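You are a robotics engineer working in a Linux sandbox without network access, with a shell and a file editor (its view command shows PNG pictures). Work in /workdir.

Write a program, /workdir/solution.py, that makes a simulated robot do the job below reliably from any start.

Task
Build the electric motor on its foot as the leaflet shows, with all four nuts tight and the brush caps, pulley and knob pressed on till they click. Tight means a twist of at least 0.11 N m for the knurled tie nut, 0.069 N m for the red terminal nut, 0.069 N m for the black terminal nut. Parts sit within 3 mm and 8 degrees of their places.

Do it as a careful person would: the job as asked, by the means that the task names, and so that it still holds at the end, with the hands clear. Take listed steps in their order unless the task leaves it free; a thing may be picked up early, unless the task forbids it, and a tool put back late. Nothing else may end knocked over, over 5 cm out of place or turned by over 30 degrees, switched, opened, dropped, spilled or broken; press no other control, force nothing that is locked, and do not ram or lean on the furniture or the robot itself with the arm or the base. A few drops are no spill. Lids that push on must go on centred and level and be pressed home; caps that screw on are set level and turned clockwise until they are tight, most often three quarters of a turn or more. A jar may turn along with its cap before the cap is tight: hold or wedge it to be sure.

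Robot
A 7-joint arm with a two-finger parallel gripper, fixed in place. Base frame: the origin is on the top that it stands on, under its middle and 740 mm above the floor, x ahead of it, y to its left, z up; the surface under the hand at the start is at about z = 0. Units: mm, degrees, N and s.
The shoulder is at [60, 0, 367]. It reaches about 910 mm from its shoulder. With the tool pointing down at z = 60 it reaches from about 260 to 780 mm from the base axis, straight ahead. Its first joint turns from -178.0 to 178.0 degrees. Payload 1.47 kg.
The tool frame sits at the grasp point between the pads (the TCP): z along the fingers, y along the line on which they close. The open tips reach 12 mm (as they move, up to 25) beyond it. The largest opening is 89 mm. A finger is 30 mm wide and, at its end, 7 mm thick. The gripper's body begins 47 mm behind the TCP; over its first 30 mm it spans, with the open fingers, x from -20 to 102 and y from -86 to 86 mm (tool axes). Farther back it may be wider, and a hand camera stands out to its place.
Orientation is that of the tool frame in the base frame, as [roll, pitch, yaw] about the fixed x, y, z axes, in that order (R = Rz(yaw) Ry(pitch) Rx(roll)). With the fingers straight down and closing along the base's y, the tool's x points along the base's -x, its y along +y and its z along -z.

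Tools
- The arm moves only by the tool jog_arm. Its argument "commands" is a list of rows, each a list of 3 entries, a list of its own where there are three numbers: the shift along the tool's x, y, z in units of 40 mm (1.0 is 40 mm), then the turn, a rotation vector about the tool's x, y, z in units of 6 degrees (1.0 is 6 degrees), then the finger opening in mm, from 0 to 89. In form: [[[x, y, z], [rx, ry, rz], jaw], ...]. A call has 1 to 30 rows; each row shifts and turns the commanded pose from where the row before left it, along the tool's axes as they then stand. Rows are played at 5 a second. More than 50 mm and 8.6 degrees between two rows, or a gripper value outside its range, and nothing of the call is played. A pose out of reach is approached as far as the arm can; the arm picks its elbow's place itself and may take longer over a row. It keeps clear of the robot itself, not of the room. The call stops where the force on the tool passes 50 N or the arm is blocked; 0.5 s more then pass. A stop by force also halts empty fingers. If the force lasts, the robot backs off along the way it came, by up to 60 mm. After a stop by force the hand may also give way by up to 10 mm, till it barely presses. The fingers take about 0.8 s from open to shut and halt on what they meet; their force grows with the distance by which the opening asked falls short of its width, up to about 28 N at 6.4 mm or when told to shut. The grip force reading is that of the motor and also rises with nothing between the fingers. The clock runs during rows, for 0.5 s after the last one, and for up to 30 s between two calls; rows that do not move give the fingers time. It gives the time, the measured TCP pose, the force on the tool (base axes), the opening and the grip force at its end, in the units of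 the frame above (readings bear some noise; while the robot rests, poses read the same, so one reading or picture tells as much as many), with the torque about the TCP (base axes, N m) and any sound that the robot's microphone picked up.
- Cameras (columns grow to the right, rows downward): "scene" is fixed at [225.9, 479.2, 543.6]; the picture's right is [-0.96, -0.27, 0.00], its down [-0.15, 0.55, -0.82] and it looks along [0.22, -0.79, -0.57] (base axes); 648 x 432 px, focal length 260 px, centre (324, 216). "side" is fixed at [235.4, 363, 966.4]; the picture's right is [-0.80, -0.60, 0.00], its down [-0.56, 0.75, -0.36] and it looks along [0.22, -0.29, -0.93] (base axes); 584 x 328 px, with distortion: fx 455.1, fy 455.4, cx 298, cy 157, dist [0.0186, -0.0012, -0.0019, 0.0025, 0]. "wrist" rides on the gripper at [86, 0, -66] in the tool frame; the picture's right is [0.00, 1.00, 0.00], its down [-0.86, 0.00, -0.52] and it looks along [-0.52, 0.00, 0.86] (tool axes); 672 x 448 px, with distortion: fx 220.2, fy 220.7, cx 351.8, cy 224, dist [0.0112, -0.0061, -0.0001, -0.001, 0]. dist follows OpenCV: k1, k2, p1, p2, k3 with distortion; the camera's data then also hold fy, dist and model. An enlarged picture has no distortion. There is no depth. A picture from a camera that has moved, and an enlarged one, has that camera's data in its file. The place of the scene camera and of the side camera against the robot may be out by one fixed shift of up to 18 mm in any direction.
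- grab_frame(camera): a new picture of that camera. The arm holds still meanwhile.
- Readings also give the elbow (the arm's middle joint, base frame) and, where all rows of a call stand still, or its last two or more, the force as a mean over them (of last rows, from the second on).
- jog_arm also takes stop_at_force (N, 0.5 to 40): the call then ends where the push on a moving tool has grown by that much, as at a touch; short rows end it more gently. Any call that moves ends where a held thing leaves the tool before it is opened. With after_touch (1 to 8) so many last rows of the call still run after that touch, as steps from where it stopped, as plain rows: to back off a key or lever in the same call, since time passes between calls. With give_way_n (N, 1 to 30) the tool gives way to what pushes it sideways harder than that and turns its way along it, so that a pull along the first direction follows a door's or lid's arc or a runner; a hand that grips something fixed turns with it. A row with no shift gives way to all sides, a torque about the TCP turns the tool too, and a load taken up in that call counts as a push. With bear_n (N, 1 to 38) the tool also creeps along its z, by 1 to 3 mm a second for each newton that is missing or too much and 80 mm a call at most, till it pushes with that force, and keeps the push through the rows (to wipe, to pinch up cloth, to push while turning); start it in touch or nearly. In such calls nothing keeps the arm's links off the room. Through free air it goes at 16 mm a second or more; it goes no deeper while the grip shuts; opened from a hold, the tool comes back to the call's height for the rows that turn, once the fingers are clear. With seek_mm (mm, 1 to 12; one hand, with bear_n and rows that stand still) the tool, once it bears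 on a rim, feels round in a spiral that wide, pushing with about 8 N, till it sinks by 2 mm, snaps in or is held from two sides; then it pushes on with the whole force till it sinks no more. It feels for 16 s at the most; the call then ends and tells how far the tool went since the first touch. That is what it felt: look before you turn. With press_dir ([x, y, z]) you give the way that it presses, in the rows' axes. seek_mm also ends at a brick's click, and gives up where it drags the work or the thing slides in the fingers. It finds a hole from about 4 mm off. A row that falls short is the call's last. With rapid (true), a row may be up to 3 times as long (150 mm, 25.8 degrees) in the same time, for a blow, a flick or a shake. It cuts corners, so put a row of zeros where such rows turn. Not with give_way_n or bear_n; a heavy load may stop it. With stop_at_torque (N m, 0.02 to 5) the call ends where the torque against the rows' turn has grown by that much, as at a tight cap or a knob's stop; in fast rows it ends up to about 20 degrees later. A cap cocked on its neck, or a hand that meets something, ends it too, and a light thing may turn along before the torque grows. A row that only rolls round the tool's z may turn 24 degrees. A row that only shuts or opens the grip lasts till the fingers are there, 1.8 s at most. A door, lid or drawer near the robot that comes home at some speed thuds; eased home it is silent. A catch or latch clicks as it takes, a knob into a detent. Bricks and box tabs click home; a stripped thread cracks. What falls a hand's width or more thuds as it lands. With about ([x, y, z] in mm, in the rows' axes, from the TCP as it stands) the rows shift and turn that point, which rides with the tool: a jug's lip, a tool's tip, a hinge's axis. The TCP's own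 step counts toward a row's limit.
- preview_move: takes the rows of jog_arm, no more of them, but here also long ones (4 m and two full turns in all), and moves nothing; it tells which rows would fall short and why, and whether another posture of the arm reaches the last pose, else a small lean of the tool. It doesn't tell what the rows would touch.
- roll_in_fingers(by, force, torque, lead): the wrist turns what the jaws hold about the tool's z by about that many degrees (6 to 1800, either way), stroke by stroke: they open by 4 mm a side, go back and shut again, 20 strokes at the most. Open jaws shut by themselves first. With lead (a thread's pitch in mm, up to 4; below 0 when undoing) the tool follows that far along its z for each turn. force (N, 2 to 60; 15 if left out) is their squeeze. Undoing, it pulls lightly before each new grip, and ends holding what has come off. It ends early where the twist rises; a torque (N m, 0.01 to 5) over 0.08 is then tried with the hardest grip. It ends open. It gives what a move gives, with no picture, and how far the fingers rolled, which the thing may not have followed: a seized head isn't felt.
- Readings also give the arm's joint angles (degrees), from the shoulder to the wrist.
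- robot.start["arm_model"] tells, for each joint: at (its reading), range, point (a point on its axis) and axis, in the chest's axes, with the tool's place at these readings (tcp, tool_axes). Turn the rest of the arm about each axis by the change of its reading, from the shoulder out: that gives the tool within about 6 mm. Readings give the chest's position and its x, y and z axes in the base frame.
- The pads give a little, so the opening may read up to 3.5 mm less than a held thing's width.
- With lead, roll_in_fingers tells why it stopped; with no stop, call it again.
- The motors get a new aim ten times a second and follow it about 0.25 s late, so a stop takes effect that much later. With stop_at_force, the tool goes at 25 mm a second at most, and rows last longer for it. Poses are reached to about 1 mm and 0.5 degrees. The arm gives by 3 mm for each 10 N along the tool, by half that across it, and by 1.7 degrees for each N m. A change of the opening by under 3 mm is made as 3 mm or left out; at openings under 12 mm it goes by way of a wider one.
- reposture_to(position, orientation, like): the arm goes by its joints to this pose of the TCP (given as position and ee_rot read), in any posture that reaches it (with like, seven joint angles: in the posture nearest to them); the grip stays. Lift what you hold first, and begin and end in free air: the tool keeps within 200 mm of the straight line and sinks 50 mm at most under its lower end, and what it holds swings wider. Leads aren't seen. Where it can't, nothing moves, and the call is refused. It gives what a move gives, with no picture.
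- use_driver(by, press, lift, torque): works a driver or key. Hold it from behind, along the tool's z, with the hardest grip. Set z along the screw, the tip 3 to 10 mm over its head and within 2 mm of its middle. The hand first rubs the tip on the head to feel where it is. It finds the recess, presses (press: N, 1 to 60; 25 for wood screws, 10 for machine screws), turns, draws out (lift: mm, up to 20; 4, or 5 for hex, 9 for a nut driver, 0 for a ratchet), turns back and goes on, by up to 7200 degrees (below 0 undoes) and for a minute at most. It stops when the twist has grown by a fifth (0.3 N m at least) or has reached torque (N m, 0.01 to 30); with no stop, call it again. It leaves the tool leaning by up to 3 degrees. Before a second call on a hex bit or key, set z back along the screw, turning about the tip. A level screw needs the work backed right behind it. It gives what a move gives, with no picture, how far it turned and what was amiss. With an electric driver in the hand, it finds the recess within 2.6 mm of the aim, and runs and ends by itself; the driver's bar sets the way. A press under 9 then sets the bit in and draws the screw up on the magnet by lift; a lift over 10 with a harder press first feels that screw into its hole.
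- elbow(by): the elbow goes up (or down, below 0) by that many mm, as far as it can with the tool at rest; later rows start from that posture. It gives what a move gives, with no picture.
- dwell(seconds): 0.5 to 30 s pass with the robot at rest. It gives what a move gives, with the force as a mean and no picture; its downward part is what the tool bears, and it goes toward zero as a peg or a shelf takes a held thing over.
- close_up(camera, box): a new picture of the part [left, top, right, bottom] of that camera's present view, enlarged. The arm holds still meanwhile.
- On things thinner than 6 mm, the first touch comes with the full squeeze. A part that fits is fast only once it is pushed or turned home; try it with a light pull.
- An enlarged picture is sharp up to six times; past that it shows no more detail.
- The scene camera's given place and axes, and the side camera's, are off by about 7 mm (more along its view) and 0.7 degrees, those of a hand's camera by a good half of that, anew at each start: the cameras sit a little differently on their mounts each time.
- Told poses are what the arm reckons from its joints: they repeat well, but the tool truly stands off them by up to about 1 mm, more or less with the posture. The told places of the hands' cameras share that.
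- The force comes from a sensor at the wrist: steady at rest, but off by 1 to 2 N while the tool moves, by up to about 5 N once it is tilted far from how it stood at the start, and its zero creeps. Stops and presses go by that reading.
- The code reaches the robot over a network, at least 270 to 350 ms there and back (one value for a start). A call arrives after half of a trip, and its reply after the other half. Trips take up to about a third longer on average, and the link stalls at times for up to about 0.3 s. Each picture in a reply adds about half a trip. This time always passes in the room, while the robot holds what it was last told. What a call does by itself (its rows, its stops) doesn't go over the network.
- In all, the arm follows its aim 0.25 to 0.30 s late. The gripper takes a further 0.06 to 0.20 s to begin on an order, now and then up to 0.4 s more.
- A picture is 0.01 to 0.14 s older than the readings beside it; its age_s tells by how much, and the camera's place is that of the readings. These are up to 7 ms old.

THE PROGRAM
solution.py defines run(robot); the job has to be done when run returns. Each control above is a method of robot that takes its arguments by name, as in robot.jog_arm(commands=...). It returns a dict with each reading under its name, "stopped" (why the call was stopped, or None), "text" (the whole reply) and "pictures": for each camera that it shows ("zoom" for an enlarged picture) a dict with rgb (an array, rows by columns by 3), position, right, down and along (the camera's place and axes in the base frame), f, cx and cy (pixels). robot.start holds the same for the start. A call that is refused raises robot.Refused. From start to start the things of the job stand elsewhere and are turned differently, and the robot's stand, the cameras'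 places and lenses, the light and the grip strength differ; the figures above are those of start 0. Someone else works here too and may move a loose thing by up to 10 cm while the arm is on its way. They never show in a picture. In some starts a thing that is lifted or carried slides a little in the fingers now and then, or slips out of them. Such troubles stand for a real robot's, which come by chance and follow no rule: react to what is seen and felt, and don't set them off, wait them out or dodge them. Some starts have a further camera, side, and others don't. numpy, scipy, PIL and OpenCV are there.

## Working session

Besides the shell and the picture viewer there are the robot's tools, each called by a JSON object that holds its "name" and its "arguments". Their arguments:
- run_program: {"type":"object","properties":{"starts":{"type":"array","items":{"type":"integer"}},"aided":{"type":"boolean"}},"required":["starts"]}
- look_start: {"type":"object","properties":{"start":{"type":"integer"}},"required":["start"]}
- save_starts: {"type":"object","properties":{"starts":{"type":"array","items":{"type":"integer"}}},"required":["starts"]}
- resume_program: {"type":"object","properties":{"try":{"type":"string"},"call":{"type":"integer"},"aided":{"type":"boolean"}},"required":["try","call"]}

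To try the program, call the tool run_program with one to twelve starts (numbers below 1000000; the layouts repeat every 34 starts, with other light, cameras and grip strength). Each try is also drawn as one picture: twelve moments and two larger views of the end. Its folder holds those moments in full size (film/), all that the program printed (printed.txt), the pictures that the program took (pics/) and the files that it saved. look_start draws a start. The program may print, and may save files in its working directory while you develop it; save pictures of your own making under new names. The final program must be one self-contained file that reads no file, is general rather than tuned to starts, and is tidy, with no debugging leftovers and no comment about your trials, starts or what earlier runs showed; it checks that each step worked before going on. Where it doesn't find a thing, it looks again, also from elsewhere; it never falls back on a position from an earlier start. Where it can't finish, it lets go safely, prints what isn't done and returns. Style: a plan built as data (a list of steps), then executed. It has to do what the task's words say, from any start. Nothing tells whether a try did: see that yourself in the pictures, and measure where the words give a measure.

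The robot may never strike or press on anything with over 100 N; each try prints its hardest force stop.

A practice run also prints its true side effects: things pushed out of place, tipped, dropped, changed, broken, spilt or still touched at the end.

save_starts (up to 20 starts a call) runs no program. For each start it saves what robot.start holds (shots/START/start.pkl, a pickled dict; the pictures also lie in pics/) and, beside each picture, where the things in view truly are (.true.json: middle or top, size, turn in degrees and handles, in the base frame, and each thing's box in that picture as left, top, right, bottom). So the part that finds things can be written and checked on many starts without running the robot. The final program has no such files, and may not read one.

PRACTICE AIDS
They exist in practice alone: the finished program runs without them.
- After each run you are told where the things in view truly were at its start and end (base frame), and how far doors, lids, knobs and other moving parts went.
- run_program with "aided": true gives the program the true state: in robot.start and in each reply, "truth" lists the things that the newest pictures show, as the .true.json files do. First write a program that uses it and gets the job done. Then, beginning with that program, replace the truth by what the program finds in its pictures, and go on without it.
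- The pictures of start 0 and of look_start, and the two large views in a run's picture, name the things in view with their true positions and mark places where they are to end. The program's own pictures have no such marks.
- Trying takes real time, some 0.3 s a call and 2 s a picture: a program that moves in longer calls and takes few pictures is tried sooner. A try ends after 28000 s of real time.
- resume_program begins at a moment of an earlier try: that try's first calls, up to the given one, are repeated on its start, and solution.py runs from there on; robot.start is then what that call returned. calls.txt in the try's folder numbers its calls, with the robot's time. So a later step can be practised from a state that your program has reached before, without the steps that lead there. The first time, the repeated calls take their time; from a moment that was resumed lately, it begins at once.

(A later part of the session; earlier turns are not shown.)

```bash
cd /workdir && cat src/80_fitter.py src/90_main.py
```

```text
# ---------------------------------------------------------------- the handwork

class Fitter:
    """Carries out the steps of the plan."""

    TRIES = 12

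    def __init__(self, arm, bench):
        self.arm, self.bench, self.linkage = arm, bench, arm.linkage
        self.held, self.in_hand, self.misfits = None, None, 0

    def carry_out(self, step):
        part = None
        self.arm.sounds.clear()
        for _ in range(self.TRIES):
            try:
                if part not in self.bench.built:
                    part = self.set_part(step)
                if step.torque or step.click:
                    (self.screw if step.torque else self.press)(step, part)
                return
            except (Trouble, self.arm.robot.Refused) as trouble:
                print(f'The {step.part}: {trouble}.')
                self.withdraw(step)
        raise Trouble(f'the {step.part} could not be fitted')

    def goals(self, step):
        return turned_poses(step.part, self.bench.foot * flat(*step.at, step.rest))

    def set_part(self, step):
        """Fetches a part, by way of the bench if it has to be turned up, and sets it at its place."""
        bench = self.bench
        if self.held and (self.misfits > 1 or self.held.grip != GRIPS[step.part]):
            self.put_aside()
        for _ in range(5):
            if self.held:
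                return self.insert(step)
            thing = bench.locate(step.part)
            if self.sits(step, thing, step.rest):
                bench.take(thing)
                bench.built.append(thing)
                return thing
            move = choose_move(self.linkage, bench.room(thing), thing, self.goals(step))
            if not move:
                self.slide_out(thing, self.goals(step))
                continue
            hand, parking = move
            self.pick(thing, hand)
            if parking:
                self.park(parking)
        raise Trouble('it cannot be turned up')

    def touch(self, tool):
        """Brings the shut finger tips down on what is at this pose. Returns whether they met something."""
        arm = self.arm
        travel(arm, self.bench.room(), tool.raised(25), 0)
        if arm.play(tool.raised(5), None, step=4, stop_at_force=6):
            arm.play(tool.raised(-4), None, step=1, stop_at_force=4)
        return bool(arm.stopped)

    def slide_out(self, thing, goals):
        """Draws a thing into the open under the shut finger tips."""
        arm, bench = self.arm, self.bench
        bench.doubt(thing)
        tool, shift = choose_slide(self.linkage, bench.room(thing), thing, goals)
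        if self.touch(tool):
            arm.bear(4, 5, arm.aim.shifted(shift), None, step=2)
            thing.pose, thing.shunned = thing.pose.shifted(shift), []
        arm.back_off(20)

    def clear_of(self, thing, tool):
        """Poses up from the tool's till the open fingers are well above the thing."""
        body = hand_around(thing.grip, OPEN_TO_TAKE)
        rise = max(35, thing.pose(skin_of(thing.kind))[:, 2].max() - tool(body)[:, 2].min() + 10)
        return way_up(self.linkage, self.bench.room(thing), tool, tool.p[2] + rise, body)

    def pick(self, thing, hand):
        arm, bench, width = self.arm, self.bench, thing.grip.width
        travel(arm, bench.room(), self.clear_of(thing, thing.pose * hand)[-1], width + OPEN_TO_TAKE)
        turning = 0 if thing.round else 5
        fit = bench.fit(thing, [bench.picture_of(thing, 30)], [3, 3, 0, 0, 0, turning], 4)
        if fit.support < 0.27:
            bench.doubt(thing)
            raise Trouble('it is not where it was')
        thing.pose = fit.pose
        try:
            self.close_on(thing, thing.pose * hand)
        except Trouble:
            thing.shunned.append(thing.pose * hand)
            bench.doubt(thing)
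            raise
        thing.pose = bench.fit(thing, [bench.picture_of(thing)], [1, 1, 0, 0, 0, turning], 1.5).pose
        bench.take(thing)
        self.held, self.in_hand, self.misfits = thing, arm.tool.inverse() * thing.pose, 0
        if not arm.play(arm.aim.raised(12), step=4, stop_at_force=15):
            raise Trouble('it does not come up with the hand')

    def close_on(self, thing, tool):
        """Lowers the open fingers around a thing and shuts them. Where the thing lies low, they feel for the ground."""
        arm, width = self.arm, thing.grip.width
        way = self.clear_of(thing, tool)[::-1]
        feeling = self.bench.room(thing).around(tool(hand_around(thing.grip, OPEN_TO_TAKE)), 1.0) < 0
        stretch = max(tip_reach(width) - tip_reach(width + OPEN_TO_TAKE), 0) * -tool.R[2, 2]
        arm.go(way[0], None)
        if arm.play(*way[1:], tool.raised(3 * feeling), None, step=4, stop_at_force=6) and feeling:
            arm.play(tool.raised(-2 - stretch), None, step=0.7, stop_at_force=3)
        if not arm.stopped:
            arm.settle(tool, 0.6)
        elif arm.tool.p[2] < tool.p[2] + 1.8:
            arm.back_off(0.6 + stretch)
        else:
            raise Trouble('the fingers met something')
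        if tool.apart(arm.tool)[0] > 6:
            raise Trouble('the hand does not get to it')
        arm.go(max(width - 8, 0), None, bound=True)
        if abs(arm.gap - width) > 2.5:
            raise Trouble('the fingers did not close on it')

    def carry(self, pose):
        """Brings the held part to this pose, then looks whether it has slid down in the fingers and allows for it."""
        arm, bench, part = self.arm, self.bench, self.held
        travel(arm, bench.room(), pose * self.in_hand.inverse(), load=self.in_hand(skin_of(part.kind)))
        part.pose = arm.tool * self.in_hand
        rise, clarity = bench.gauge(part, bench.picture_of(part, 40), -16, 3)
        if clarity > 0.4 and rise < -1.9:
            self.in_hand = arm.tool.inverse() * part.pose.raised(rise)

    def let_go(self, pose):
        """Opens the fingers and draws them away from the part, which is then expected at this pose."""
        arm, part = self.arm, self.held
        arm.go(arm.gap + OPEN_TO_LEAVE, None, bound=True)
        self.held, part.pose, part.unsure, part.shunned = None, pose, True, []
        self.bench.loose.append(part)
        arm.go(*self.clear_of(part, arm.aim), None, step=12)

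    def park(self, pose):
        """Sets the held part down on the bench."""
        arm, kind = self.arm, self.held.kind
        self.carry(pose.raised(22))
        tool, fall = pose * self.in_hand.inverse(), pose(skin_of(kind))[:, 2].min()
        if arm.play(tool.raised(4), None, step=3, stop_at_force=5):
            arm.play(tool.raised(-fall - 3), None, step=0.7, stop_at_force=3)
        self.mind_hold()
        arm.back_off(0.5)
        self.let_go(come_to_rest(kind, pose))

    def put_aside(self):
        part, hand, room = self.held, self.in_hand.inverse(), self.bench.room()
        tilt = min((0, 90, 180), key=lambda tilt: set_down(part, hand, tilt)[1])
        pose = next(parkings(self.linkage, room, part, hand, tilt, parking_spots(self.linkage, room, part)), None)
        if pose is None:
            raise Trouble('there is no room to set it down')
        self.park(pose)

    def holding(self):
        return self.held and abs(self.arm.gap - self.held.grip.width) < 2.5

    def mind_hold(self):
        if not self.holding():
            raise Trouble('it slipped out of the fingers')

    def insert(self, step):
        arm, bench, part = self.arm, self.bench, self.held
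        self.misfits += 1
        goal = easiest_goal(self.linkage, bench.room(), part.grip, self.in_hand.inverse(), self.goals(step))[1]
        if goal is None:
            raise Trouble('the hand has no room at its place')
        way_in = step.entry - step.rest
        self.carry(goal.raised(way_in + 20))
        tool, first = goal * self.in_hand.inverse(), np.zeros(3)
        if part.kind == 'brush plate':
            shaft = next(thing for thing in bench.built if thing.kind == 'armature')
            first = vec((shaft.pose([0, 0, 86]) - goal.p)[:2], 0)
        if arm.play(tool.shifted(first).raised(way_in + 4), None, step=4, stop_at_force=6):
            arm.settle(tool.shifted(first).raised(way_in + 4))
        if first.any():
            self.thread(tool.p[2] + way_in - 6, 2.5, 0)
            arm.go(tool.raised(way_in - 8), step=1, bound=True)
        fastened = step.torque or step.click
        self.thread(tool.p[2], min(2.5, 0.6 * way_in), 1.5 if fastened or step.rest == step.seat else 0)
        self.let_go(goal)
        bench.take(part)
        bench.built.append(part)
        self.check(step, part, step.rest if fastened else step.seat)
        return part

    def thread(self, height, short, beyond):
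        """Lowers the held part till the tool is at most this short of the height. Where it stops, it feels round."""
        arm = self.arm
        for seek in (2, 3, 4, None):
            arm.play(arm.aim.at_height(height - beyond), None, step=1, stop_at_force=4)
            self.mind_hold()
            if arm.tool.p[2] < height + short:
                return
            if seek:
                arm.bear(4, 3, seek_mm=seek)
        raise Trouble('it does not go on')

    def sits(self, step, thing, highest):
        *at, height = self.bench.foot.inside(thing.pose.p)
        return thing.pose.lean < 6 and np.hypot(*np.subtract(at, step.at)) < 2 and step.seat - 2 < height < highest + 2

    def check(self, step, part, height):
        """Looks whether the part sits at its place and height, from several sides if one picture leaves doubt."""
        bench = self.bench
        part.pose, part.unsure = part.pose.at_height(height), False
        view = bench.picture_of(part, 30)
        if part.kind == 'armature':
            part.pose = bench.fit(part, [view], [0.3, 0.3, 0.3, 3, 3, 0], 4).pose
        rise, clarity = bench.gauge(part, view, -5, 10)
        if clarity > 0.3 and abs(rise) < 2:
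            return
        due = part.pose
        if bench.examine(part) and self.sits(step, part, height):
            part.pose = due
            return
        bench.built.remove(part)
        bench.loose.append(part)
        part.unsure = True
        raise Trouble('it does not sit at its place')

    def screw(self, step, nut):
        arm, bench, opening = self.arm, self.bench, nut.grip.width + OPEN_TO_LEAVE
        stroke = choose_stroke(self.linkage, bench.room(nut), nut.grip, nut.pose.at_height(step.seat))
        travel(arm, bench.room(), stroke[0].raised(25), opening)
        if not arm.play(stroke[0], None, step=4, stop_at_force=6):
            raise Trouble('the fingers met something')
        tight = self.tighten(nut.grip.width, stroke, step.torque)
        arm.go(opening, arm.aim.raised(30), None, step=12)
        self.check(step, nut, step.seat)
        if not tight:
            raise Trouble('it does not get tight')

    def tighten(self, width, stroke, torque):
        """Turns a nut down till two strokes in a row end at the torque, firms it up slowly and tries it once more."""
        arm, creep = self.arm, [stroke[0].towards(stroke[4], share) for share in spread(0.06, 1, 0.06)]
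        stages = [(stroke[1::2], torque), (stroke[1:], torque), *[(creep, 1.35 * torque)] * 2, (stroke[1:], torque)]
        turned, stage = 0, 0
        while stage < len(stages) and turned < 4000:
            arm.go(0, None, bound=True)
            if abs(arm.gap - width) > 2.5:
                break
            path, limit = stages[stage]
            arm.play(*path, stop_at_torque=limit)
            stage = stage + 1 if arm.stopped or path is creep else 0
            reached = int(np.argmin([hand.apart(arm.tool)[1] for hand in stroke]))
            turned += 5 * max(reached, 1)
            arm.go(width + OPEN_TO_LEAVE, *stroke[:reached][::-2], stroke[0])
        return stage == len(stages)

    def clicked(self):
        return any('snap' in sound for sound in self.arm.sounds)

    def press(self, step, part):
        """Presses on the part's top with the shut finger tips, harder and harder, till it clicks."""
        arm, bench = self.arm, self.bench
        tool = choose_push(self.linkage, bench.room(part), part.pose([0, 0, skin_of(part.kind)[:, 2].max()]))
        for force in (12, 18, 24, 30, 36) if self.touch(tool) else ():
            if not self.clicked():
                arm.bear(force, 8)
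        arm.back_off(20)
        arm.go(part.grip.width + OPEN_TO_LEAVE, None)
        self.check(step, part, step.seat)
        if not self.clicked():
            raise Trouble('it does not click')

    def withdraw(self, step=None):
        """Takes the hand up and away from its work, with the part if it still holds one that comes along."""
        arm, bench = self.arm, self.bench
        arm.play(None, None, bound=True)
        if self.holding():
            arm.play(arm.aim.raised(15), None, step=3, stop_at_force=15)
        if self.held and (arm.stopped or not self.holding()):
            self.lose(step)
        if not self.held and arm.jaw < arm.gap - 1:
            arm.play(arm.gap + OPEN_TO_LEAVE, None, bound=True)
        body = hand_points(round(arm.gap), round(arm.gap))
        arm.play(*way_up(self.linkage, bench.room(), arm.tool, max(arm.tool.p[2] + 20, 180), body), None, step=12)
        if self.held and not self.holding():
            self.lose(step)

    def lose(self, step):
        """Notes where the part that has left the hand may be: stuck, down its pin, back in its block or nearby."""
        part, self.held, home = self.held, None, self.bench.taken[-1]
        part.pose, part.unsure = self.arm.tool * self.in_hand, True
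        if abs(self.arm.gap - part.grip.width) < 2.5:
            self.bench.loose.append(part)
        elif step and np.linalg.norm((part.pose.p - self.goals(step)[0].p)[:2]) < 4:
            part.pose = part.pose.at_height(step.rest)
            self.bench.loose.append(part)
        elif in_block(home) and np.linalg.norm((part.pose.p - home.pose.p)[:2]) < 30:
            part.pose = home.pose
            self.bench.loose.append(part)
        else:
            self.bench.miss(part.pose.p)

    def finish(self):
        """Leaves the hand empty and clear of everything."""
        try:
            if self.held:
                self.put_aside()
        except Trouble as trouble:
            print(f'The part in the hand: {trouble}.')
        self.withdraw()
def run(robot):
    arm, fitter, done = Arm(robot), None, 0
    try:
        fitter = Fitter(arm, Bench(arm, Eye(robot, arm)))
        for step in PLAN:
            fitter.carry_out(step)
            done += 1
        print('The motor is built.')
    except (Trouble, robot.Refused) as trouble:
        print(f'Stopped, as {trouble}. Not done: {", ".join(step.part for step in PLAN[done:])}.')
    if fitter:
        fitter.finish()
```

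```bash
cd /workdir && cat src/75_grasp.py src/25_plan.py
```

```text
# ---------------------------------------------------------------- choosing grips

CRAMP = {12: 0, 6: 1, 3: 4, 1.5: 12, 0: 40}
OPEN_TO_TAKE, OPEN_TO_LEAVE = 14, 6


def hand_on(grip, heading, lean=0, aside=0):
    """The tool's pose in a part's frame. A leaning hand holds the part near the lower corner of its pads."""
    side, sine, cosine = 1 if lean >= 0 else -1, np.sin(np.radians(abs(lean))), np.cos(np.radians(lean))
    corner_height = max(grip.floor, grip.tips - 16 * sine)
    corner_past = min((grip.tips + 2.5 - corner_height) / max(sine, 1e-6), 16) * cosine
    axes = pointing_down(heading) @ turn([0, lean, 0])
    corner = (aside - side * corner_past) * spin(heading)[:, 0] + [grip.x, 0, corner_height]
    return Pose(corner - axes @ [-side * 16, 0, tip_reach(grip.width)], axes)


def hand_around(grip, opening):
    return hand_points(round(grip.width + opening), round(grip.width))


def touch_of(grip, hand):
    """The length along which the pads touch a part that the hand holds so."""
    x, _, z = hand.inside(spread(*grip.span, 0.25)[:, None] * UP + [grip.x, 0, 0]).T
    return 0.25 * np.sum((np.abs(x) < 15) & (np.abs(z - tip_reach(grip.width) + 16) < 16))


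def cleared(room, thing, hand):
    """The hand, raised out of whatever the thing rests on."""
    tool = thing.pose * hand
    depth = -room.around(tool(hand_around(thing.grip, OPEN_TO_TAKE)))
    return thing.pose.inverse() * tool.raised(depth + 0.3) if depth > 0 else hand


def plain_holds(room, thing):
    """Ways to take a thing that stands upright, as (drawback, tool's pose in the thing's frame), best first."""
    grip = thing.grip
    styles = [(0, 0), (0, 8), (0, -8)] + [(sign * lean, 0) for lean in (10, 20, 28, 36) for sign in (1, -1)]
    styles += [(0, 11), (0, -11), (45, 0), (-45, 0), (54, 0), (54, -2), (60, 0), (60, -2)]
    holds = []
    for lean, aside in styles:
        any_way = range(0, 360, 10 if lean < 50 else 4)
        headings = any_way if grip.closing is None else (grip.closing - 90, grip.closing + 90)
        drawback = 0.5 * abs(lean) + 0.25 * abs(aside) + 12 * (abs(aside) > 8)
        holds += [(drawback, hand_on(grip, heading, lean, aside)) for heading in headings]
    if thing.kind == 'brush plate':
        holds = [(drawback, cleared(room, thing, hand)) for drawback, hand in holds]
    return [hold for hold in holds if touch_of(grip, hold[1]) > 1.5]


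def pinches(room, thing):
    """Ways to take a thing that has fallen over, with the fingers closing level, as plain_holds gives them."""
    grip, up, holds = thing.grip, thing.pose.R[2], []
    if grip.closing is not None:
        closings = (grip.closing, grip.closing + 180)
    else:
        closings = range(0, 360, 20) if abs(up[2]) > 0.97 else (bearing(up) - 90, bearing(up) + 90)
    for closing in closings:
        across = spin(closing)[:, 0]
        if abs(up @ across) > 0.9:
            continue
        for lean in (0, 20, -20, -28, -35, 35, 45, 54, 60):
            along = turn(lean * across) @ unit((up @ across) * across - up)
            axes = np.stack([np.cross(across, along), across, along], 1)
            for aside in np.arange(-24, 24.1, 2):
                hand = Pose([grip.x, 0, np.mean(grip.span)] - axes @ [aside, 0, tip_reach(grip.width) - 12], axes)
                hand = cleared(room, thing, hand)
                touch = touch_of(grip, hand)
                if touch > min(3.5, 0.6 * np.ptp(grip.span), 0.45 * grip.width):
                    holds.append((0.05 * abs(lean) + 40 / touch + 0.02 * abs(aside), hand))
    return sorted(holds, key=lambda hold: hold[0])


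def holds_on(room, thing):
    """The ways to take a thing as it rests. One that has failed on it comes off worse; twice is enough."""
    holds = (plain_holds if thing.pose.lean < 15 else pinches)(room, thing)
    failures = [sum((thing.pose * hand).apart(tool)[1] < 15 for tool in thing.shunned) for _, hand in holds]
    return [(drawback + 25 * count, hand) for (drawback, hand), count in zip(holds, failures) if count < 2]


def awkwardness(linkage, room, tool, body):
    """How cramped, twisted or stretched the arm is at a pose; infinite where it can't be."""
    twist, slack = abs(linkage.twist_of(tool)), min(linkage.slack(tool) + linkage.slack(tool.raised(25)))
    if twist > TWIST_LIMIT or slack < -3 or tool.lean < 115:
        return np.inf
    strain = max(twist - 100, 0) / 10 + twist / 200 + max(20 - slack, 0) ** 2 / 30
    return CRAMP.get(room.around(tool(body)), np.inf) + strain


def takeable(linkage, room, thing, hand):
    """Whether the hand can get there, and would touch the thing with its pads alone."""
    opened = thing.grip.width + OPEN_TO_TAKE
    for narrowest, rise in ((thing.grip.width + 1, 0), (opened, 5), (opened, 10)):
        points, boxes = hand.inside(skin_of(thing.kind) - rise * thing.pose.R[2]), hand_boxes(opened, narrowest)
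        if any(((points > low + 1) & (points < high - 1)).all(1).any() for low, high in boxes):
            return False
    return approachable(linkage, room, thing.pose * hand, hand_around(thing.grip, OPEN_TO_TAKE))


def turned_poses(kind, pose):
    """The poses in which a part looks as it does in this one."""
    yaws = range(0, 360, 10) if GRIPS[kind].closing is None else (0,) if kind == 'field core' else (0, 180)
    return [pose * flat(0, 0, 0, yaw) for yaw in yaws]


def easiest_goal(linkage, room, grip, hand, goals):
    """Of the part's goal poses, the one that suits this hold best, after its awkwardness."""
    body = hand_around(grip, OPEN_TO_LEAVE)
    costs = [awkwardness(linkage, room, goal * hand, body) for goal in goals]
    for i in np.argsort(costs):
        if np.isfinite(costs[i]) and linkage.posture(goals[i] * hand) is not None:
            return costs[i], goals[i]
    return np.inf, None


def choose_hold(linkage, room, thing, holds, goals):
    """The hold that serves best to take a thing and to set it at one of the goals; None if none does."""
    body, best, best_hand, tried = hand_around(thing.grip, OPEN_TO_TAKE), np.inf, None, {}
    for drawback, hand in holds:
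        cost = drawback + awkwardness(linkage, room, thing.pose * hand, body) if drawback < best else np.inf
        if cost < best:
            in_hand = hand.inverse()
            style = tuple(vec(in_hand.p, in_hand.R[:, 2], in_hand.R[:, 0] * (thing.grip.closing is not None)).round(1))
            if style not in tried:
                tried[style] = easiest_goal(linkage, room, thing.grip, hand, goals)[0]
            if cost + tried[style] < best and takeable(linkage, room, thing, hand):
                best, best_hand = cost + tried[style], hand
    return best_hand


def parking_spots(linkage, room, thing):
    """A few roomy spots of the bench within the arm's easy reach."""
    skin = skin_of(thing.kind)
    reach = np.linalg.norm((skin - skin.mean(0))[:, :2], axis=1).max()
    spots, clear = room.free_spots(reach + 14)
    costs = (np.abs(np.linalg.norm((spots - linkage.shoulder)[:, :2], axis=1) - 470) / 40
             - np.minimum(clear - reach, 60) / 8 + np.linalg.norm(spots - thing.middle, axis=1) / 100)
    chosen = []
    for spot in spots[np.argsort(costs)]:
        if len(chosen) < 8 and all(np.linalg.norm(spot - other) > 50 for other in chosen):
            chosen.append(spot)
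    return chosen


def set_down(part, hand, tilt):
    """How the held part comes down on the bench, tilted about the fingers' line: its pose and the fall that is left."""
    rests = [resting(part.kind, way * tilt * hand.R[:, 1]) for way in (1, -1)]
    rest = max(rests, key=lambda rest: (rest * hand).lean)
    fall = max(0.8 - (rest * hand)(hand_around(part.grip, OPEN_TO_LEAVE))[:, 2].min(), 0)
    return rest.shifted(vec(-rest(skin_of(part.kind).mean(0))[:2], fall)), fall


def come_to_rest(kind, pose):
    """Where a part ends that is let go just over the bench."""
    skin = pose(skin_of(kind))
    lowest = skin[skin[:, 2].argmin()]
    tipping = turn(pose.lean * (pose.lean < 80) * unit(np.cross(pose.R[:, 2], UP)))
    return Pose(vec(lowest[:2], 0) + tipping @ (pose.p - lowest), tipping @ pose.R)


def parkings(linkage, room, part, hand, tilt, spots):
    """The poses in which the hand can leave a part at one of the spots, the easiest first."""
    rest, body = set_down(part, hand, tilt)[0], hand_around(part.grip, OPEN_TO_TAKE)
    for spot in spots:
        poses = [flat(*spot, yaw) * rest for yaw in range(0, 360, 15)]
        costs = [awkwardness(linkage, room, pose * hand, body) for pose in poses]
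        for i in np.argsort(costs):
            if costs[i] < 12 and approachable(linkage, room, poses[i] * hand, body):
                yield poses[i]


def choose_parking(linkage, room, thing, goals, tilt, detours):
    """A hold on a thing and a pose on the bench, tilted so, from which it can be taken on; None if there is none."""
    holds, body = holds_on(room, thing), hand_around(thing.grip, OPEN_TO_TAKE)
    falls = [set_down(thing, hand, tilt)[1] for _, hand in holds]
    ranked = [(drawback + 1.5 * fall + awkwardness(linkage, room, thing.pose * hand, body), hand)
              for (drawback, hand), fall in zip(holds, falls) if fall < min(8, 0.55 * thing.grip.width)]
    hands = (hand for cost, hand in sorted(ranked, key=lambda hold: hold[0])
             if np.isfinite(cost) and takeable(linkage, room, thing, hand))
    spots = parking_spots(linkage, room, thing)
    for hand in islice(hands, 4):
        for pose in islice(parkings(linkage, room, thing, hand, tilt, spots), 30):
            parked = Thing(thing.kind, come_to_rest(thing.kind, pose))
            if choose_move(linkage, room, parked, goals, 0 if parked.upright else detours):
                return hand, pose
    return None


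def choose_move(linkage, room, thing, goals, detours=3):
    """Sets a thing's grip and gives the hold, with the pose in which to park it first (None: straight to a goal).

    A fallen thing is parked upright or, where that is too much for one move, on its side so that the next one can do.
    """
    kind, thing.grip = thing.kind, GRIPS[thing.kind]
    if thing.pose.lean < 6 or kind in ('armature', 'carbon brush'):
        hand = choose_hold(linkage, room, thing, holds_on(room, thing), goals)
        if hand:
            return hand, None
    for count, tilt in enumerate(SLANTS.get(kind, (0, 90))[:detours]):
        if thing.upright and tilt or kind == 'armature' and not thing.upright and not tilt:
            continue
        for thing.grip in [GRIPS[kind]] + SPARE_GRIPS.get(kind, []) * (tilt != 90):
            move = choose_parking(linkage, room, thing, goals, tilt, count)
            if move:
                return move
    return None


def choose_stroke(linkage, room, grip, pose):
    """The poses of the longest clockwise stroke that the hand has room for around a nut."""
    body, best, outward = hand_around(grip, OPEN_TO_LEAVE), (0, None), linkage.bearing_of(pose.p)
    for aside in (0, 8, -8):
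        hands = [Pose(pose.p) * hand_on(grip, outward + twist, 0, aside) for twist in range(135, -136, -5)]
        margins = np.array([room.around(hand(body)) for hand in hands])
        for margin, worth in ((3, 1.0), (1.5, 0.6)):
            for span, in ndimage.find_objects(ndimage.label(margins >= margin)[0]):
                first = int(np.clip(len(hands) // 2 - 18, span.start, max(span.start, span.stop - 37)))
                stroke = hands[first:min(span.stop, first + 37)]
                merit = min(len(stroke), 20) * worth * (0.6 if aside else 1) + 0.01 * len(stroke)
                if merit > best[0] and len(stroke) > 4:
                    best = merit, stroke
    if best[1] is None:
        raise Trouble('there is no room to turn it')
    return best[1]


def fingertips_on(top, heading, aside=0, across=0, lean=0, roll=0):
    """The tool's pose with this spot of the shut finger tips on a point."""
    axes = pointing_down(heading) @ turn([roll, lean, 0])
    return Pose(top - axes @ [aside, across, tip_reach(0)], axes)


def choose_push(linkage, room, top):
    """The pose in which the shut finger tips rest on this point."""
    tools = [fingertips_on(top, heading, aside) for aside in (0, 8, -8) for heading in range(0, 360, 10)]
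    costs = [awkwardness(linkage, room, tool, hand_points(0, 0)) + np.linalg.norm((tool.p - top)[:2]) / 4
             for tool in tools]
    if np.isinf(min(costs)):
        raise Trouble('there is no room to press it')
    return tools[int(np.argmin(costs))]


def sliding_tools(linkage, room, thing):
    """The poses in which the shut finger tips can rest on a thing's middle or ends, the easiest first."""
    skin = thing.pose(skin_of(thing.kind))
    crest = skin[skin[:, 2] > skin[:, 2].max() - 3.5]
    middle = vec(crest[:, :2].mean(0), crest[:, 2].max())
    reach = 0.7 * (crest[np.argmax(np.linalg.norm(crest - middle, axis=1))] - middle) * [1, 1, 0]
    spots = [(aside, across, 0, 0) for aside in (0, 8, -8, 13, -13) for across in (0, 4, -4)]
    spots += [(-16 * np.sign(lean), 0, lean, 0) for lean in (20, -20, 40, -40)]
    spots += [(0, 6 * np.sign(roll), 0, roll) for roll in (20, -20, 45, -45)]
    tools = [(np.abs(spot) @ [0.5, 1, 1, 1] + 8 * abs(end), fingertips_on(middle + end * reach, heading, *spot))
             for end in (0, 1, -1) for spot in spots for heading in range(0, 360, 15)]
    tools = [(drawback + awkwardness(linkage, room, tool, hand_points(0, 0)), tool) for drawback, tool in tools]
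    return [tool for cost, tool in sorted(tools, key=lambda entry: entry[0]) if np.isfinite(cost)]


def choose_slide(linkage, room, thing, goals):
    """A pose with the shut finger tips on a hemmed-in thing, and the shift that brings it to where it can be taken."""
    skin, body, slides = thing.pose(skin_of(thing.kind)), hand_points(0, 0), []
    for shift in with_z(np.vstack([ring(length, 24) for length in (20, 40)]), 0):
        shifts = spread(0.2, 1, 0.2)[:, None] * shift
        margins = [room.around(skin + part, -2.5) for part in shifts]
        if min(margins) >= 0:
            rolling = np.linalg.norm(np.cross(thing.pose.R[:, 2], unit(shift))) * (abs(thing.pose.R[2, 2]) < 0.7)
            slides.append((20 * rolling - sum(margins), shifts))
    tools = sliding_tools(linkage, room, thing)[:60]
    for _, shifts in sorted(slides, key=lambda slide: slide[0])[:8]:
        tool = next((tool for tool in tools if room.along(map(tool.shifted, shifts), body) >= 0
                     and approachable(linkage, room, tool, body)), None)
        if tool and choose_move(linkage, room, Thing(thing.kind, thing.pose.shifted(shifts[-1])), goals):
            return tool, shifts[-1]
    raise Trouble('there is no room to take it')
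# How a part is gripped: across this width, the finger tips this high over its underside (a leaning hand's lower
# corner no lower than floor), closing along this bearing of its own frame (None for round parts). The pads can
# touch it between the two heights of span, at this x of the part. A spare grip only serves to move it into the open.
Grip = namedtuple('Grip', 'width tips floor closing span x', defaults=(0,))
GRIPS = {
    'steel spacer': Grip(13.8, 2, 1.6, None, (0, 12)),
    'brass spacer': Grip(13.8, 3, 1.6, None, (0, 16)),
    'field core': Grip(54, 3, 1.6, 90, (0, 18)),
    'field coil': Grip(59, 32.5, 32, 0, (26, 43)),
    'armature': Grip(4, 52, 44, None, (48, 82)),
    'brush plate': Grip(48, -3, -7.4, 90, (0, 3)),
    'tie nut': Grip(19.2, 2, 1.6, None, (1, 10)),
    'carbon brush': Grip(6, 14, 13, None, (4, 24)),
    'brush cap': Grip(14, 4, 2, None, (0, 16)),
    'pulley': Grip(26, 1.6, 1.6, None, (0, 9)),
    'red nut': Grip(19.4, 2.5, 1.6, None, (0, 12)),
    'black nut': Grip(19.4, 2.5, 1.6, None, (0, 12)),
    'switch wheel': Grip(13.6, 4.2, 4, None, (3, 12)),
    'switch knob': Grip(16, 2.5, 1.6, None, (0, 11.5)),
}
SPARE_GRIPS = {'field coil': [Grip(24, 22, 12, 90, (5, 43), x) for x in (-24, 24)],
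               'switch wheel': [Grip(33.5, 1.6, 1.6, None, (0, 2.5))]}
# The tilts at which flat parts are let go to turn them up, as they can't lie on a side; from 66 they tip upright.
SLANTS = {'switch wheel': (0, 66, 137), 'brush plate': (0, 66, 180)}

# ---------------------------------------------------------------- the plan

# A step sets a part at a place of the foot. Its underside meets the pin or hole at the height entry, is let go at
# rest and ends at seat: by itself, screwed down to a torque (N m), or pressed till it clicks.
Step = namedtuple('Step', 'part at entry rest seat torque click', defaults=(0, False))
PLAN = [
    Step('steel spacer', (-ROD, 0), 75, 14, 14),
    Step('steel spacer', (ROD, 0), 75, 14, 14),
    Step('field core', (0, 0), 75, 26, 26),
    Step('brass spacer', (-ROD, 0), 75, 44, 44),
    Step('brass spacer', (ROD, 0), 75, 44, 44),
    Step('field coil', (0, PIN[1]), 34, 14, 14),
    Step('armature', (0, 0), 34, 16, 16),
    Step('brush plate', (0, 0), 102, 60, 60),
    Step('tie nut', (-ROD, 0), 75, 68, 63, torque=0.15),
    Step('tie nut', (ROD, 0), 75, 68, 63, torque=0.15),
    Step('carbon brush', (0, HOLDER), 71, 60, 55.6),
    Step('carbon brush', (0, -HOLDER), 71, 60, 55.6),
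    Step('brush cap', (0, HOLDER), 79.6, 67.2, 66, click=True),
    Step('brush cap', (0, -HOLDER), 79.6, 67.2, 66, click=True),
    Step('pulley', (0, 0), 102, 93.5, 92.3, click=True),
    Step('black nut', BLACK_POST, 26, 24, 19, torque=0.11),
    Step('red nut', RED_POST, 26, 24, 19, torque=0.11),
    Step('switch wheel', SWITCH_POST, 38, 17, 17),
    Step('switch knob', SWITCH_POST, 38, 30.4, 29.3, click=True),
]
```

```bash
cd /workdir && cat src/40_arm.py src/20_shapes.py; sed -n 275,285p src/65_find.py
```

```text
# ---------------------------------------------------------------- the arm

WIDEST = 89.0
TWIST_LIMIT = 160.0


class Trouble(Exception):
    """A step did not work out as planned."""


def tip_reach(gap):
    """How far the finger tips reach beyond the TCP at this opening."""
    return np.sqrt(55.0 ** 2 - (gap / 2 - 9) ** 2) - 30.0


def hand_boxes(gap, narrowest=None):
    """The hand as boxes [low corner, high corner] in the tool frame, over a range of openings."""
    narrowest = gap if narrowest is None else narrowest
    inner, outer = narrowest / 2, gap / 2
    tip, short = max(tip_reach(gap), tip_reach(narrowest)), min(tip_reach(gap), tip_reach(narrowest))
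    finger = [(16, 0, 7, 11, 0), (16, 0, 15, 43, 10.5), (15, 2, 20, 53, 42), (15, 2, 36, 76, 51), (8, 30, 55, 100, 60)]
    boxes = []
    for x, near, far, back, front in finger:
        boxes.append([(-x, inner + near, short - back), (x, outer + far, tip - front)])
        boxes.append([(-x, -outer - far, short - back), (x, -inner - near, tip - front)])
    return np.array(boxes + [[(-28, -53, -90), (28, 53, -47)], [(-39, -53, -160), (39, 53, -90)],
                             [(-63, -19, -130), (-30, 19, -88)], [(74, -18, -110), (116, 18, -70)],
                             [(30, -8, -140), (90, 8, -92)], [(-46, -46, -300), (46, 46, -160)]], float)


def hand_solids(gap):
    return [Solid(slab(*(high - low)[:2]), low[2], high[2], (low + high)[:2] / 2) for low, high in hand_boxes(gap)[:11]]


@lru_cache(maxsize=None)
def hand_points(gap, narrowest):
    """Points on those faces of the hand that can meet something under it."""
    points = []
    for low, high in hand_boxes(gap, narrowest):
        step = 2.0 if high[2] > -20 else 3.8 if high[2] > -130 else 9.0
        x, y, z = [spread(a, b, step) for a, b in zip(low, high)]
        points += [lattice(x, y, z[-1:]).reshape(-1, 3), lattice(x[[0, -1]], y, z[::2]).reshape(-1, 3)]
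    return np.vstack(points)


def swing_of(tool):
    """The rotation vector, level, that leans a tool pointing straight down into this one."""
    axis = np.cross(-UP, tool.R[:, 2])
    return unit(axis) * np.degrees(np.arctan2(np.linalg.norm(axis), -tool.R[2, 2]))


def heading_of(tool):
    return bearing((turn(-swing_of(tool)) @ tool.R)[:, 0])


def postures_between(first, last):
    return first + spread(0, 1, 2.5 / max(np.abs(last - first)[:-1].max(), 25))[:, None] * (last - first)


class Linkage:
    """What the arm's joints can do."""

    def __init__(self, start):
        model, chest = start['arm_model'], Pose(start['chest position'], np.transpose(start['chest axes']))
        self.at, self.limits = np.array(model['at']), np.array(model['range'])
        self.points, self.axes = chest(model['point']), np.array(model['axis']) @ chest.R.T
        self.tool = chest * Pose(model['tcp'], np.transpose(model['tool_axes']))
        self.shoulder, elbow, wrist = self.points[[1, 3, 5]]
        self.longest = np.linalg.norm(elbow - self.shoulder) + np.linalg.norm(wrist - elbow)
        self.hand_length = (self.tool.p - wrist) @ self.axes[6]
        self.wrist_offset = np.linalg.norm(np.cross(self.tool.p - wrist, self.axes[6]))

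    def place(self, joints):
        """The tool's pose and the joints' points and axes in this posture."""
        carry, points, axes = Pose(), [], []
        for point, axis, change in zip(self.points, self.axes, joints - self.at):
            points.append(carry(point))
            axes.append(carry.R @ axis)
            swung = turn(axis * change)
            carry = carry * Pose(point - swung @ point, swung)
        return carry * self.tool, np.array(points), np.array(axes)

    def posture(self, tool, near=None):
        """The joint angles for a pose, near those given or with elbow and wrist rolled least; else None."""
        plain = vec(self.bearing_of(self.wrist_of(tool)), 20, 0, 110, 0, 50, -self.twist_of(tool))
        first = plain if near is None else near
        joints, stiffness = first, np.array([0, 0, 60.0, 0, 30.0, 0, 0])
        for _ in range(40):
            now, points, axes = self.place(joints)
            miss = vec(tool.p - now.p, 200 * np.radians(turn_of(tool.R @ now.R.T)))
            slopes = np.hstack([np.cross(axes, now.p - points), 200 * axes])
            step = np.degrees(np.linalg.solve(slopes @ slopes.T + np.diag(stiffness + 40),
                                              slopes @ miss - stiffness * np.radians(joints - first)))
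            joints = joints + step / max(1, np.abs(step).max() / 25)
            if np.abs(step).max() < 0.3:
                break
        within = (joints > self.limits[:, 0] + 4).all() and (joints < self.limits[:, 1] - 4).all()
        return joints if np.linalg.norm(miss) < 4 and (within or near is not None) else None

    def forearm(self, joints):
        """Points around the forearm's sides and underside."""
        elbow, wrist = self.place(joints)[1][[3, 5]]
        line = wrist + np.linspace(0, 1, 12)[:, None] * (elbow - wrist)
        return (line[:, None] + np.vstack([with_z(ring(50, 8), -20), [0, 0, -55]])).reshape(-1, 3)

    def bearing_of(self, point):
        return bearing(point - self.shoulder)

    def twist_of(self, tool):
        """The camera's side against the way out from the shoulder; the last joint can't pass 180 degrees."""
        return wrap(heading_of(tool) - self.bearing_of(tool.p))

    def wrist_of(self, tool):
        out, along = spin(self.bearing_of(tool.p))[:, 0], tool.R[:, 2]
        return tool.p - self.hand_length * along - self.wrist_offset * unit(out - (out @ along) * along)

    def slack(self, tool):
        """By how much the arm could still stretch at this pose, and fold without the elbow swinging far back."""
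        span = self.wrist_of(tool) - self.shoulder
        nearest = 125 + 0.6 * np.clip(span[2] + 50, 0, 260)
        return self.longest - 6 - np.linalg.norm(span), span @ spin(self.bearing_of(tool.p))[:, 0] - nearest

    def within_reach(self, tool):
        """The nearest pose, in or out from the shoulder, that the arm reaches with ease."""
        out = spin(self.bearing_of(tool.p))[:, 0]
        for _ in range(150):
            stretch, fold = self.slack(tool)
            if stretch > 4 and fold > 0:
                break
            tool = tool.shifted(out * (3 if fold <= 0 else -3))
        return tool


class Arm:
    """Moves the hand through poses of the base frame and keeps the latest readings."""

    def __init__(self, robot):
        self.robot, self.linkage, self.sounds = robot, Linkage(robot.start), []
        self.read(robot.start)
        self.aim, self.jaw = self.tool, min(self.gap, WIDEST)

    def read(self, reply):
        self.tool = Pose(reply['position'], Rotation.from_euler('xyz', reply['ee_rot'], degrees=True).as_matrix())
        self.gap, self.joints, self.stopped = reply['finger_gap'], np.array(reply['joint angles']), reply['stopped']
        self.force = np.array(reply.get('mean force', reply['contact_force']), float)
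        self.sounds += [line for line in reply['text'].splitlines() if line.startswith('heard')]

    def rows(self, path, step):
        """Rows of jog_arm through a path of poses, finger openings (numbers) and pauses (None)."""
        rows, here = [], self.aim
        for item in path:
            if not isinstance(item, Pose):
                self.jaw = self.jaw if item is None else float(np.clip(item, 0, WIDEST))
                rows.append([[0, 0, 0], [0, 0, 0], self.jaw])
                continue
            start, (shift, angle) = here, here.apart(item)
            count = int(max(1, np.ceil(shift / step), np.ceil(angle / 8.3)))
            for i in range(count):
                there = start.towards(item, (i + 1) / count)
                change = here.inverse() * there
                rows.append([(change.p / 40).tolist(), (turn_of(change.R) / 6).tolist(), self.jaw])
                here = there
        return rows, here

    def play(self, *path, step=40.0, bound=False, **options):
        """Goes along the path. Returns whether the arm got to its end unstopped.

        In free air the measured pose corrects the reckoning of the commanded one; not so where the hand is bound.
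        """
        rows, goal = self.rows(path, step)
        for i in range(0, len(rows), 30):
            self.read(self.robot.jog_arm(commands=rows[i:i + 30], **options))
            if self.stopped:
                break
        shift, angle = goal.apart(self.tool)
        arrived = not self.stopped and shift < 6 and angle < 3
        self.aim = goal.towards(self.tool, 0 if options or bound else 0.25) if arrived else self.tool
        return arrived

    def go(self, *path, **manner):
        """Goes along a path on which nothing is to be met."""
        if not self.play(*path, **manner):
            raise self.hindrance()

    def hindrance(self):
        """The trouble that tells why the last move did not get to its end."""
        return Trouble(f"the arm {(self.stopped or 'fell short').split(';')[0]}")

    def bear(self, force, rows, *path, **options):
        """Presses straight down with this force, however the hand leans: for so many rows, then along the path."""
        self.play(*[None] * rows, *path, bear_n=force, press_dir=(-self.tool.R[2]).tolist(), **options)
        self.aim = self.tool

    def back_off(self, height):
        """Goes straight up out of a touch."""
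        self.play(self.aim.raised(height), None, step=6)
        self.aim = self.tool

    def settle(self, goal, within=0.45):
        """Brings the measured pose close to the goal; the joints stick a little, so each try starts from above."""
        for _ in range(3):
            miss = goal.p - self.tool.p
            if np.linalg.norm(miss[:2]) < within and abs(miss[2]) < 0.8 and goal.apart(self.tool)[1] < 0.45:
                break
            aim = Pose(self.aim.p + 0.7 * miss, turn(0.7 * turn_of(goal.R @ self.tool.R.T)) @ self.aim.R)
            self.play(aim.raised(3), aim, None)

    def swing(self, goal):
        """Goes by the joints to the goal, through air that is known to be free, and takes the upright posture."""
        like = self.linkage.posture(goal)
        if like is None:
            raise Trouble('a pose is out of reach')
        angles = Rotation.from_matrix(goal.R).as_euler('xyz', degrees=True).tolist()
        try:
            self.read(self.robot.reposture_to(position=goal.p.tolist(), orientation=angles, like=like.tolist()))
            self.aim = self.tool
        except self.robot.Refused:
            self.go(*[self.linkage.place(joints)[0] for joints in postures_between(self.joints, like)[1:-1]], goal)
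        if self.stopped:
            raise self.hindrance()
# ---------------------------------------------------------------- the kit

PLATE_TOP = 14.0
ROD, PIN, HOLDER, FRONT = 42.0, (24.0, 41.0), 13.0, -52.0
RED_POST, BLACK_POST, SWITCH_POST = (-58.0, FRONT), (-14.0, FRONT), (48.0, FRONT)
BRUSH_HOLES = (-19, 19)


def post(radius, low, tip, flat_radius, at=(0, 0)):
    """A pin with a pointed end."""
    return [Solid(radius, low, tip - 2.2, at, marks='s'), Solid(flat_radius, tip - 2.2, tip, at, marks='t')]


FOOT = [Solid(slab(152, 132, 3), 0, 13, (0, -6.3), marks=''),
        Solid(slab(146, 126, 3), 13, PLATE_TOP, (0, -6.3), marks=''),
        Solid(slab(190, 18), 0, 5, marks=''),
        Solid(9, PLATE_TOP, 24, holes=[(0, 0, 2.2)]),
        Solid(11, PLATE_TOP, 19, RED_POST), Solid(11, PLATE_TOP, 19, BLACK_POST),
        Solid(17, PLATE_TOP, 17, SWITCH_POST),
        *post(2.5, 19, 26, 1.4, RED_POST), *post(2.5, 19, 26, 1.4, BLACK_POST), *post(2, 17, 38, 0.9, SWITCH_POST),
        *post(2.5, PLATE_TOP, 75, 1.4, (-ROD, 0)), *post(2.5, PLATE_TOP, 75, 1.4, (ROD, 0)),
        *post(2, PLATE_TOP, 34, 0.9, (-PIN[0], PIN[1])), *post(2, PLATE_TOP, 34, 0.9, PIN)]
FOOT_HOLES = np.array([(12.7 * i, 12.7 * j - 6.0, PLATE_TOP - 0.5) for i in range(-5, 6) for j in range(-4, 5)
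                       if (j > -3 or 0 <= i <= 2) and not (j in (0, 1) and abs(i) in (0, 3))])

TERMINAL_NUT = [Solid(9.3, 0, 1.5, holes=[(0, 0, 2.7), (0, 0, 4.5)], marks='bh'),
                Solid(9.3, 1.5, 12, holes=[(0, 0, 2.85)], marks='tsh')]
SHAPES = {
    'steel spacer': [Solid(6.9, 0, 11.9, holes=[(0, 0, 3)])],
    'brass spacer': [Solid(6.9, 0, 15.9, holes=[(0, 0, 3)])],
    'field core': [Solid(mirrored([(30, -27), (52, -14), (52, 14), (41, 20.5), (41, 50), (38, 53), (30.5, 53),
                                   (30.5, 27)]), 0, 18, holes=[(-ROD, 0, 2.8), (ROD, 0, 2.8), (0, 0, 19.5)])],
    'field coil': [Solid(slab(11, 24, 1.5), 0, 43, (x, 0), [(x, 0, 2.4)]) for x in (-24, 24)]
    + [Solid(slab(37, 17), 13, 29, marks='')],
    'armature': [Solid(17, 33, 39.6, marks='ts'), Solid(18, 12, 29, marks='bs'), Solid(2, 0, 12, marks=''),
                 *post(2, 39.6, 86, 0.9)],
    'brush plate': [Solid(mirrored([(16, -24), (53, -9), (53, 9), (16, 24)]), 0, 2.9, marks='tfh',
                          holes=[(-ROD, 0, 2.9), (ROD, 0, 2.9), (0, 0, 2.4), (0, -HOLDER, 3.3), (0, HOLDER, 3.3)])]
    + [Solid(4.8, 2.9, 11, (0, y), [(0, y, 3.3)], marks='th') for y in (-HOLDER, HOLDER)],
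    'tie nut': [Solid(9.6, 0.8, 10, holes=[(0, 0, 2.8)]), Solid(8.3, 0, 0.8, holes=[(0, 0, 2.8)], marks='bh')],
    'carbon brush': [Solid(3, 0, 16), Solid(3, 16, 24, marks='ts')],
    'brush cap': [Solid(7, 0, 1, holes=[(0, 0, 5.2)], marks='bh'), Solid(7, 1, 16.5, marks='ts')],
    'pulley': [Solid(13, 0, 2, holes=[(0, 0, 2.4)], marks='bh'), Solid(13, 2, 9.3, marks='t'), Solid(6, 9.3, 12.8)],
    'red nut': TERMINAL_NUT,
    'black nut': TERMINAL_NUT,
    'switch wheel': [Solid(15.5, 0, 0.5, holes=[(0, 0, 2.4)], marks='bh'), Solid(15.5, 0.5, 2.5, marks='t'),
                     Solid(6.8, 2.5, 12, holes=[(0, 0, 2.4)])],
    'switch knob': [Solid(8, 0, 11.5, holes=[(0, 0, 2.4)]), Solid(6.5, 11.5, 13, marks='t')],
    'brush block': [Solid(slab(72, 28, 3), 0, 12, holes=[(x, 0, 3.4) for x in BRUSH_HOLES], marks='tb')],
    'spare block': [Solid(slab(48, 48, 3), 0, 13, holes=[(0, 0, 2.2)])],
}

PLATE_REST = [Solid(slab(64, 10), 0, 4)] + [Solid(slab(10, 40), 0, 9, (x, 0)) for x in (-37, 37)]
ALIKE_ENDS = ('steel spacer', 'brass spacer', 'field core', 'field coil')

# Lightness, red against green and yellow against blue of each kind (of a brush's copper end), as against the bench.
PAINTS = {
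    'steel spacer': (-0.2, 0.02, 0.01), 'brass spacer': (-0.3, 0.15, 0.38), 'field core': (-0.15, 0.05, 0.04),
    'field coil': (-0.6, 0.39, 0.18), 'armature': (-0.35, 0.18, 0.11), 'brush plate': (-0.25, 0.37, 0.17),
    'tie nut': (-0.1, 0.13, 0.42), 'carbon brush': (-0.4, 0.35, 0.28), 'brush cap': (-0.65, 0.02, 0.01),
    'pulley': (-0.2, -0.27, 0.02), 'red nut': (-0.45, 0.67, 0.03), 'black nut': (-0.65, 0.02, 0.01),
    'switch wheel': (0, 0.43, 0.4), 'switch knob': (0, 0.08, 0.15), 'brush block': (0, 0.3, 0.35),
    'spare block': (0, 0.3, 0.35),
}

# How things may rest, as (tilt, height of what they rest on): the usual way first, then on a side or upside down.
RESTS = {kind: [((0, 0), 0), ((0, 90), 0), ((0, 180), 0)] for kind in SHAPES}
RESTS.update({
    'field core': [((0, 0), 0), ((0, 180), 0)],
    'field coil': [((0, 0), 0), ((90, 0), 0), ((180, 0), 0)],
    'armature': [((0, 0), 0), ((0, 35), 0), ((0, 90), 0)],
    'brush plate': [((0, 0), 9), ((0, 0), 0), ((0, 180), 0)],
    'carbon brush': [((0, 90), 0), ((0, 0), 0)],
    'switch wheel': [((0, 0), 0), ((0, 137), 0), ((0, 180), 0)],
    'brush block': [((0, 0), 0)], 'spare block': [((0, 0), 0)],
})


def best_views(views, point, count=3):
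    """The pictures that show a point nearest to their middle."""
    pixels = [view.project(point) for view in views]
    shown = [(np.abs(pixel / view.size - 0.5).max(), i) for i, (view, pixel) in enumerate(zip(views, pixels))
             if view.holds(pixel, 12) and not hidden(point[None], view.eye, view.screens + [(Pose(), ROBOT)])[0]]
    return [views[i] for _, i in sorted(shown)[:count]]
```

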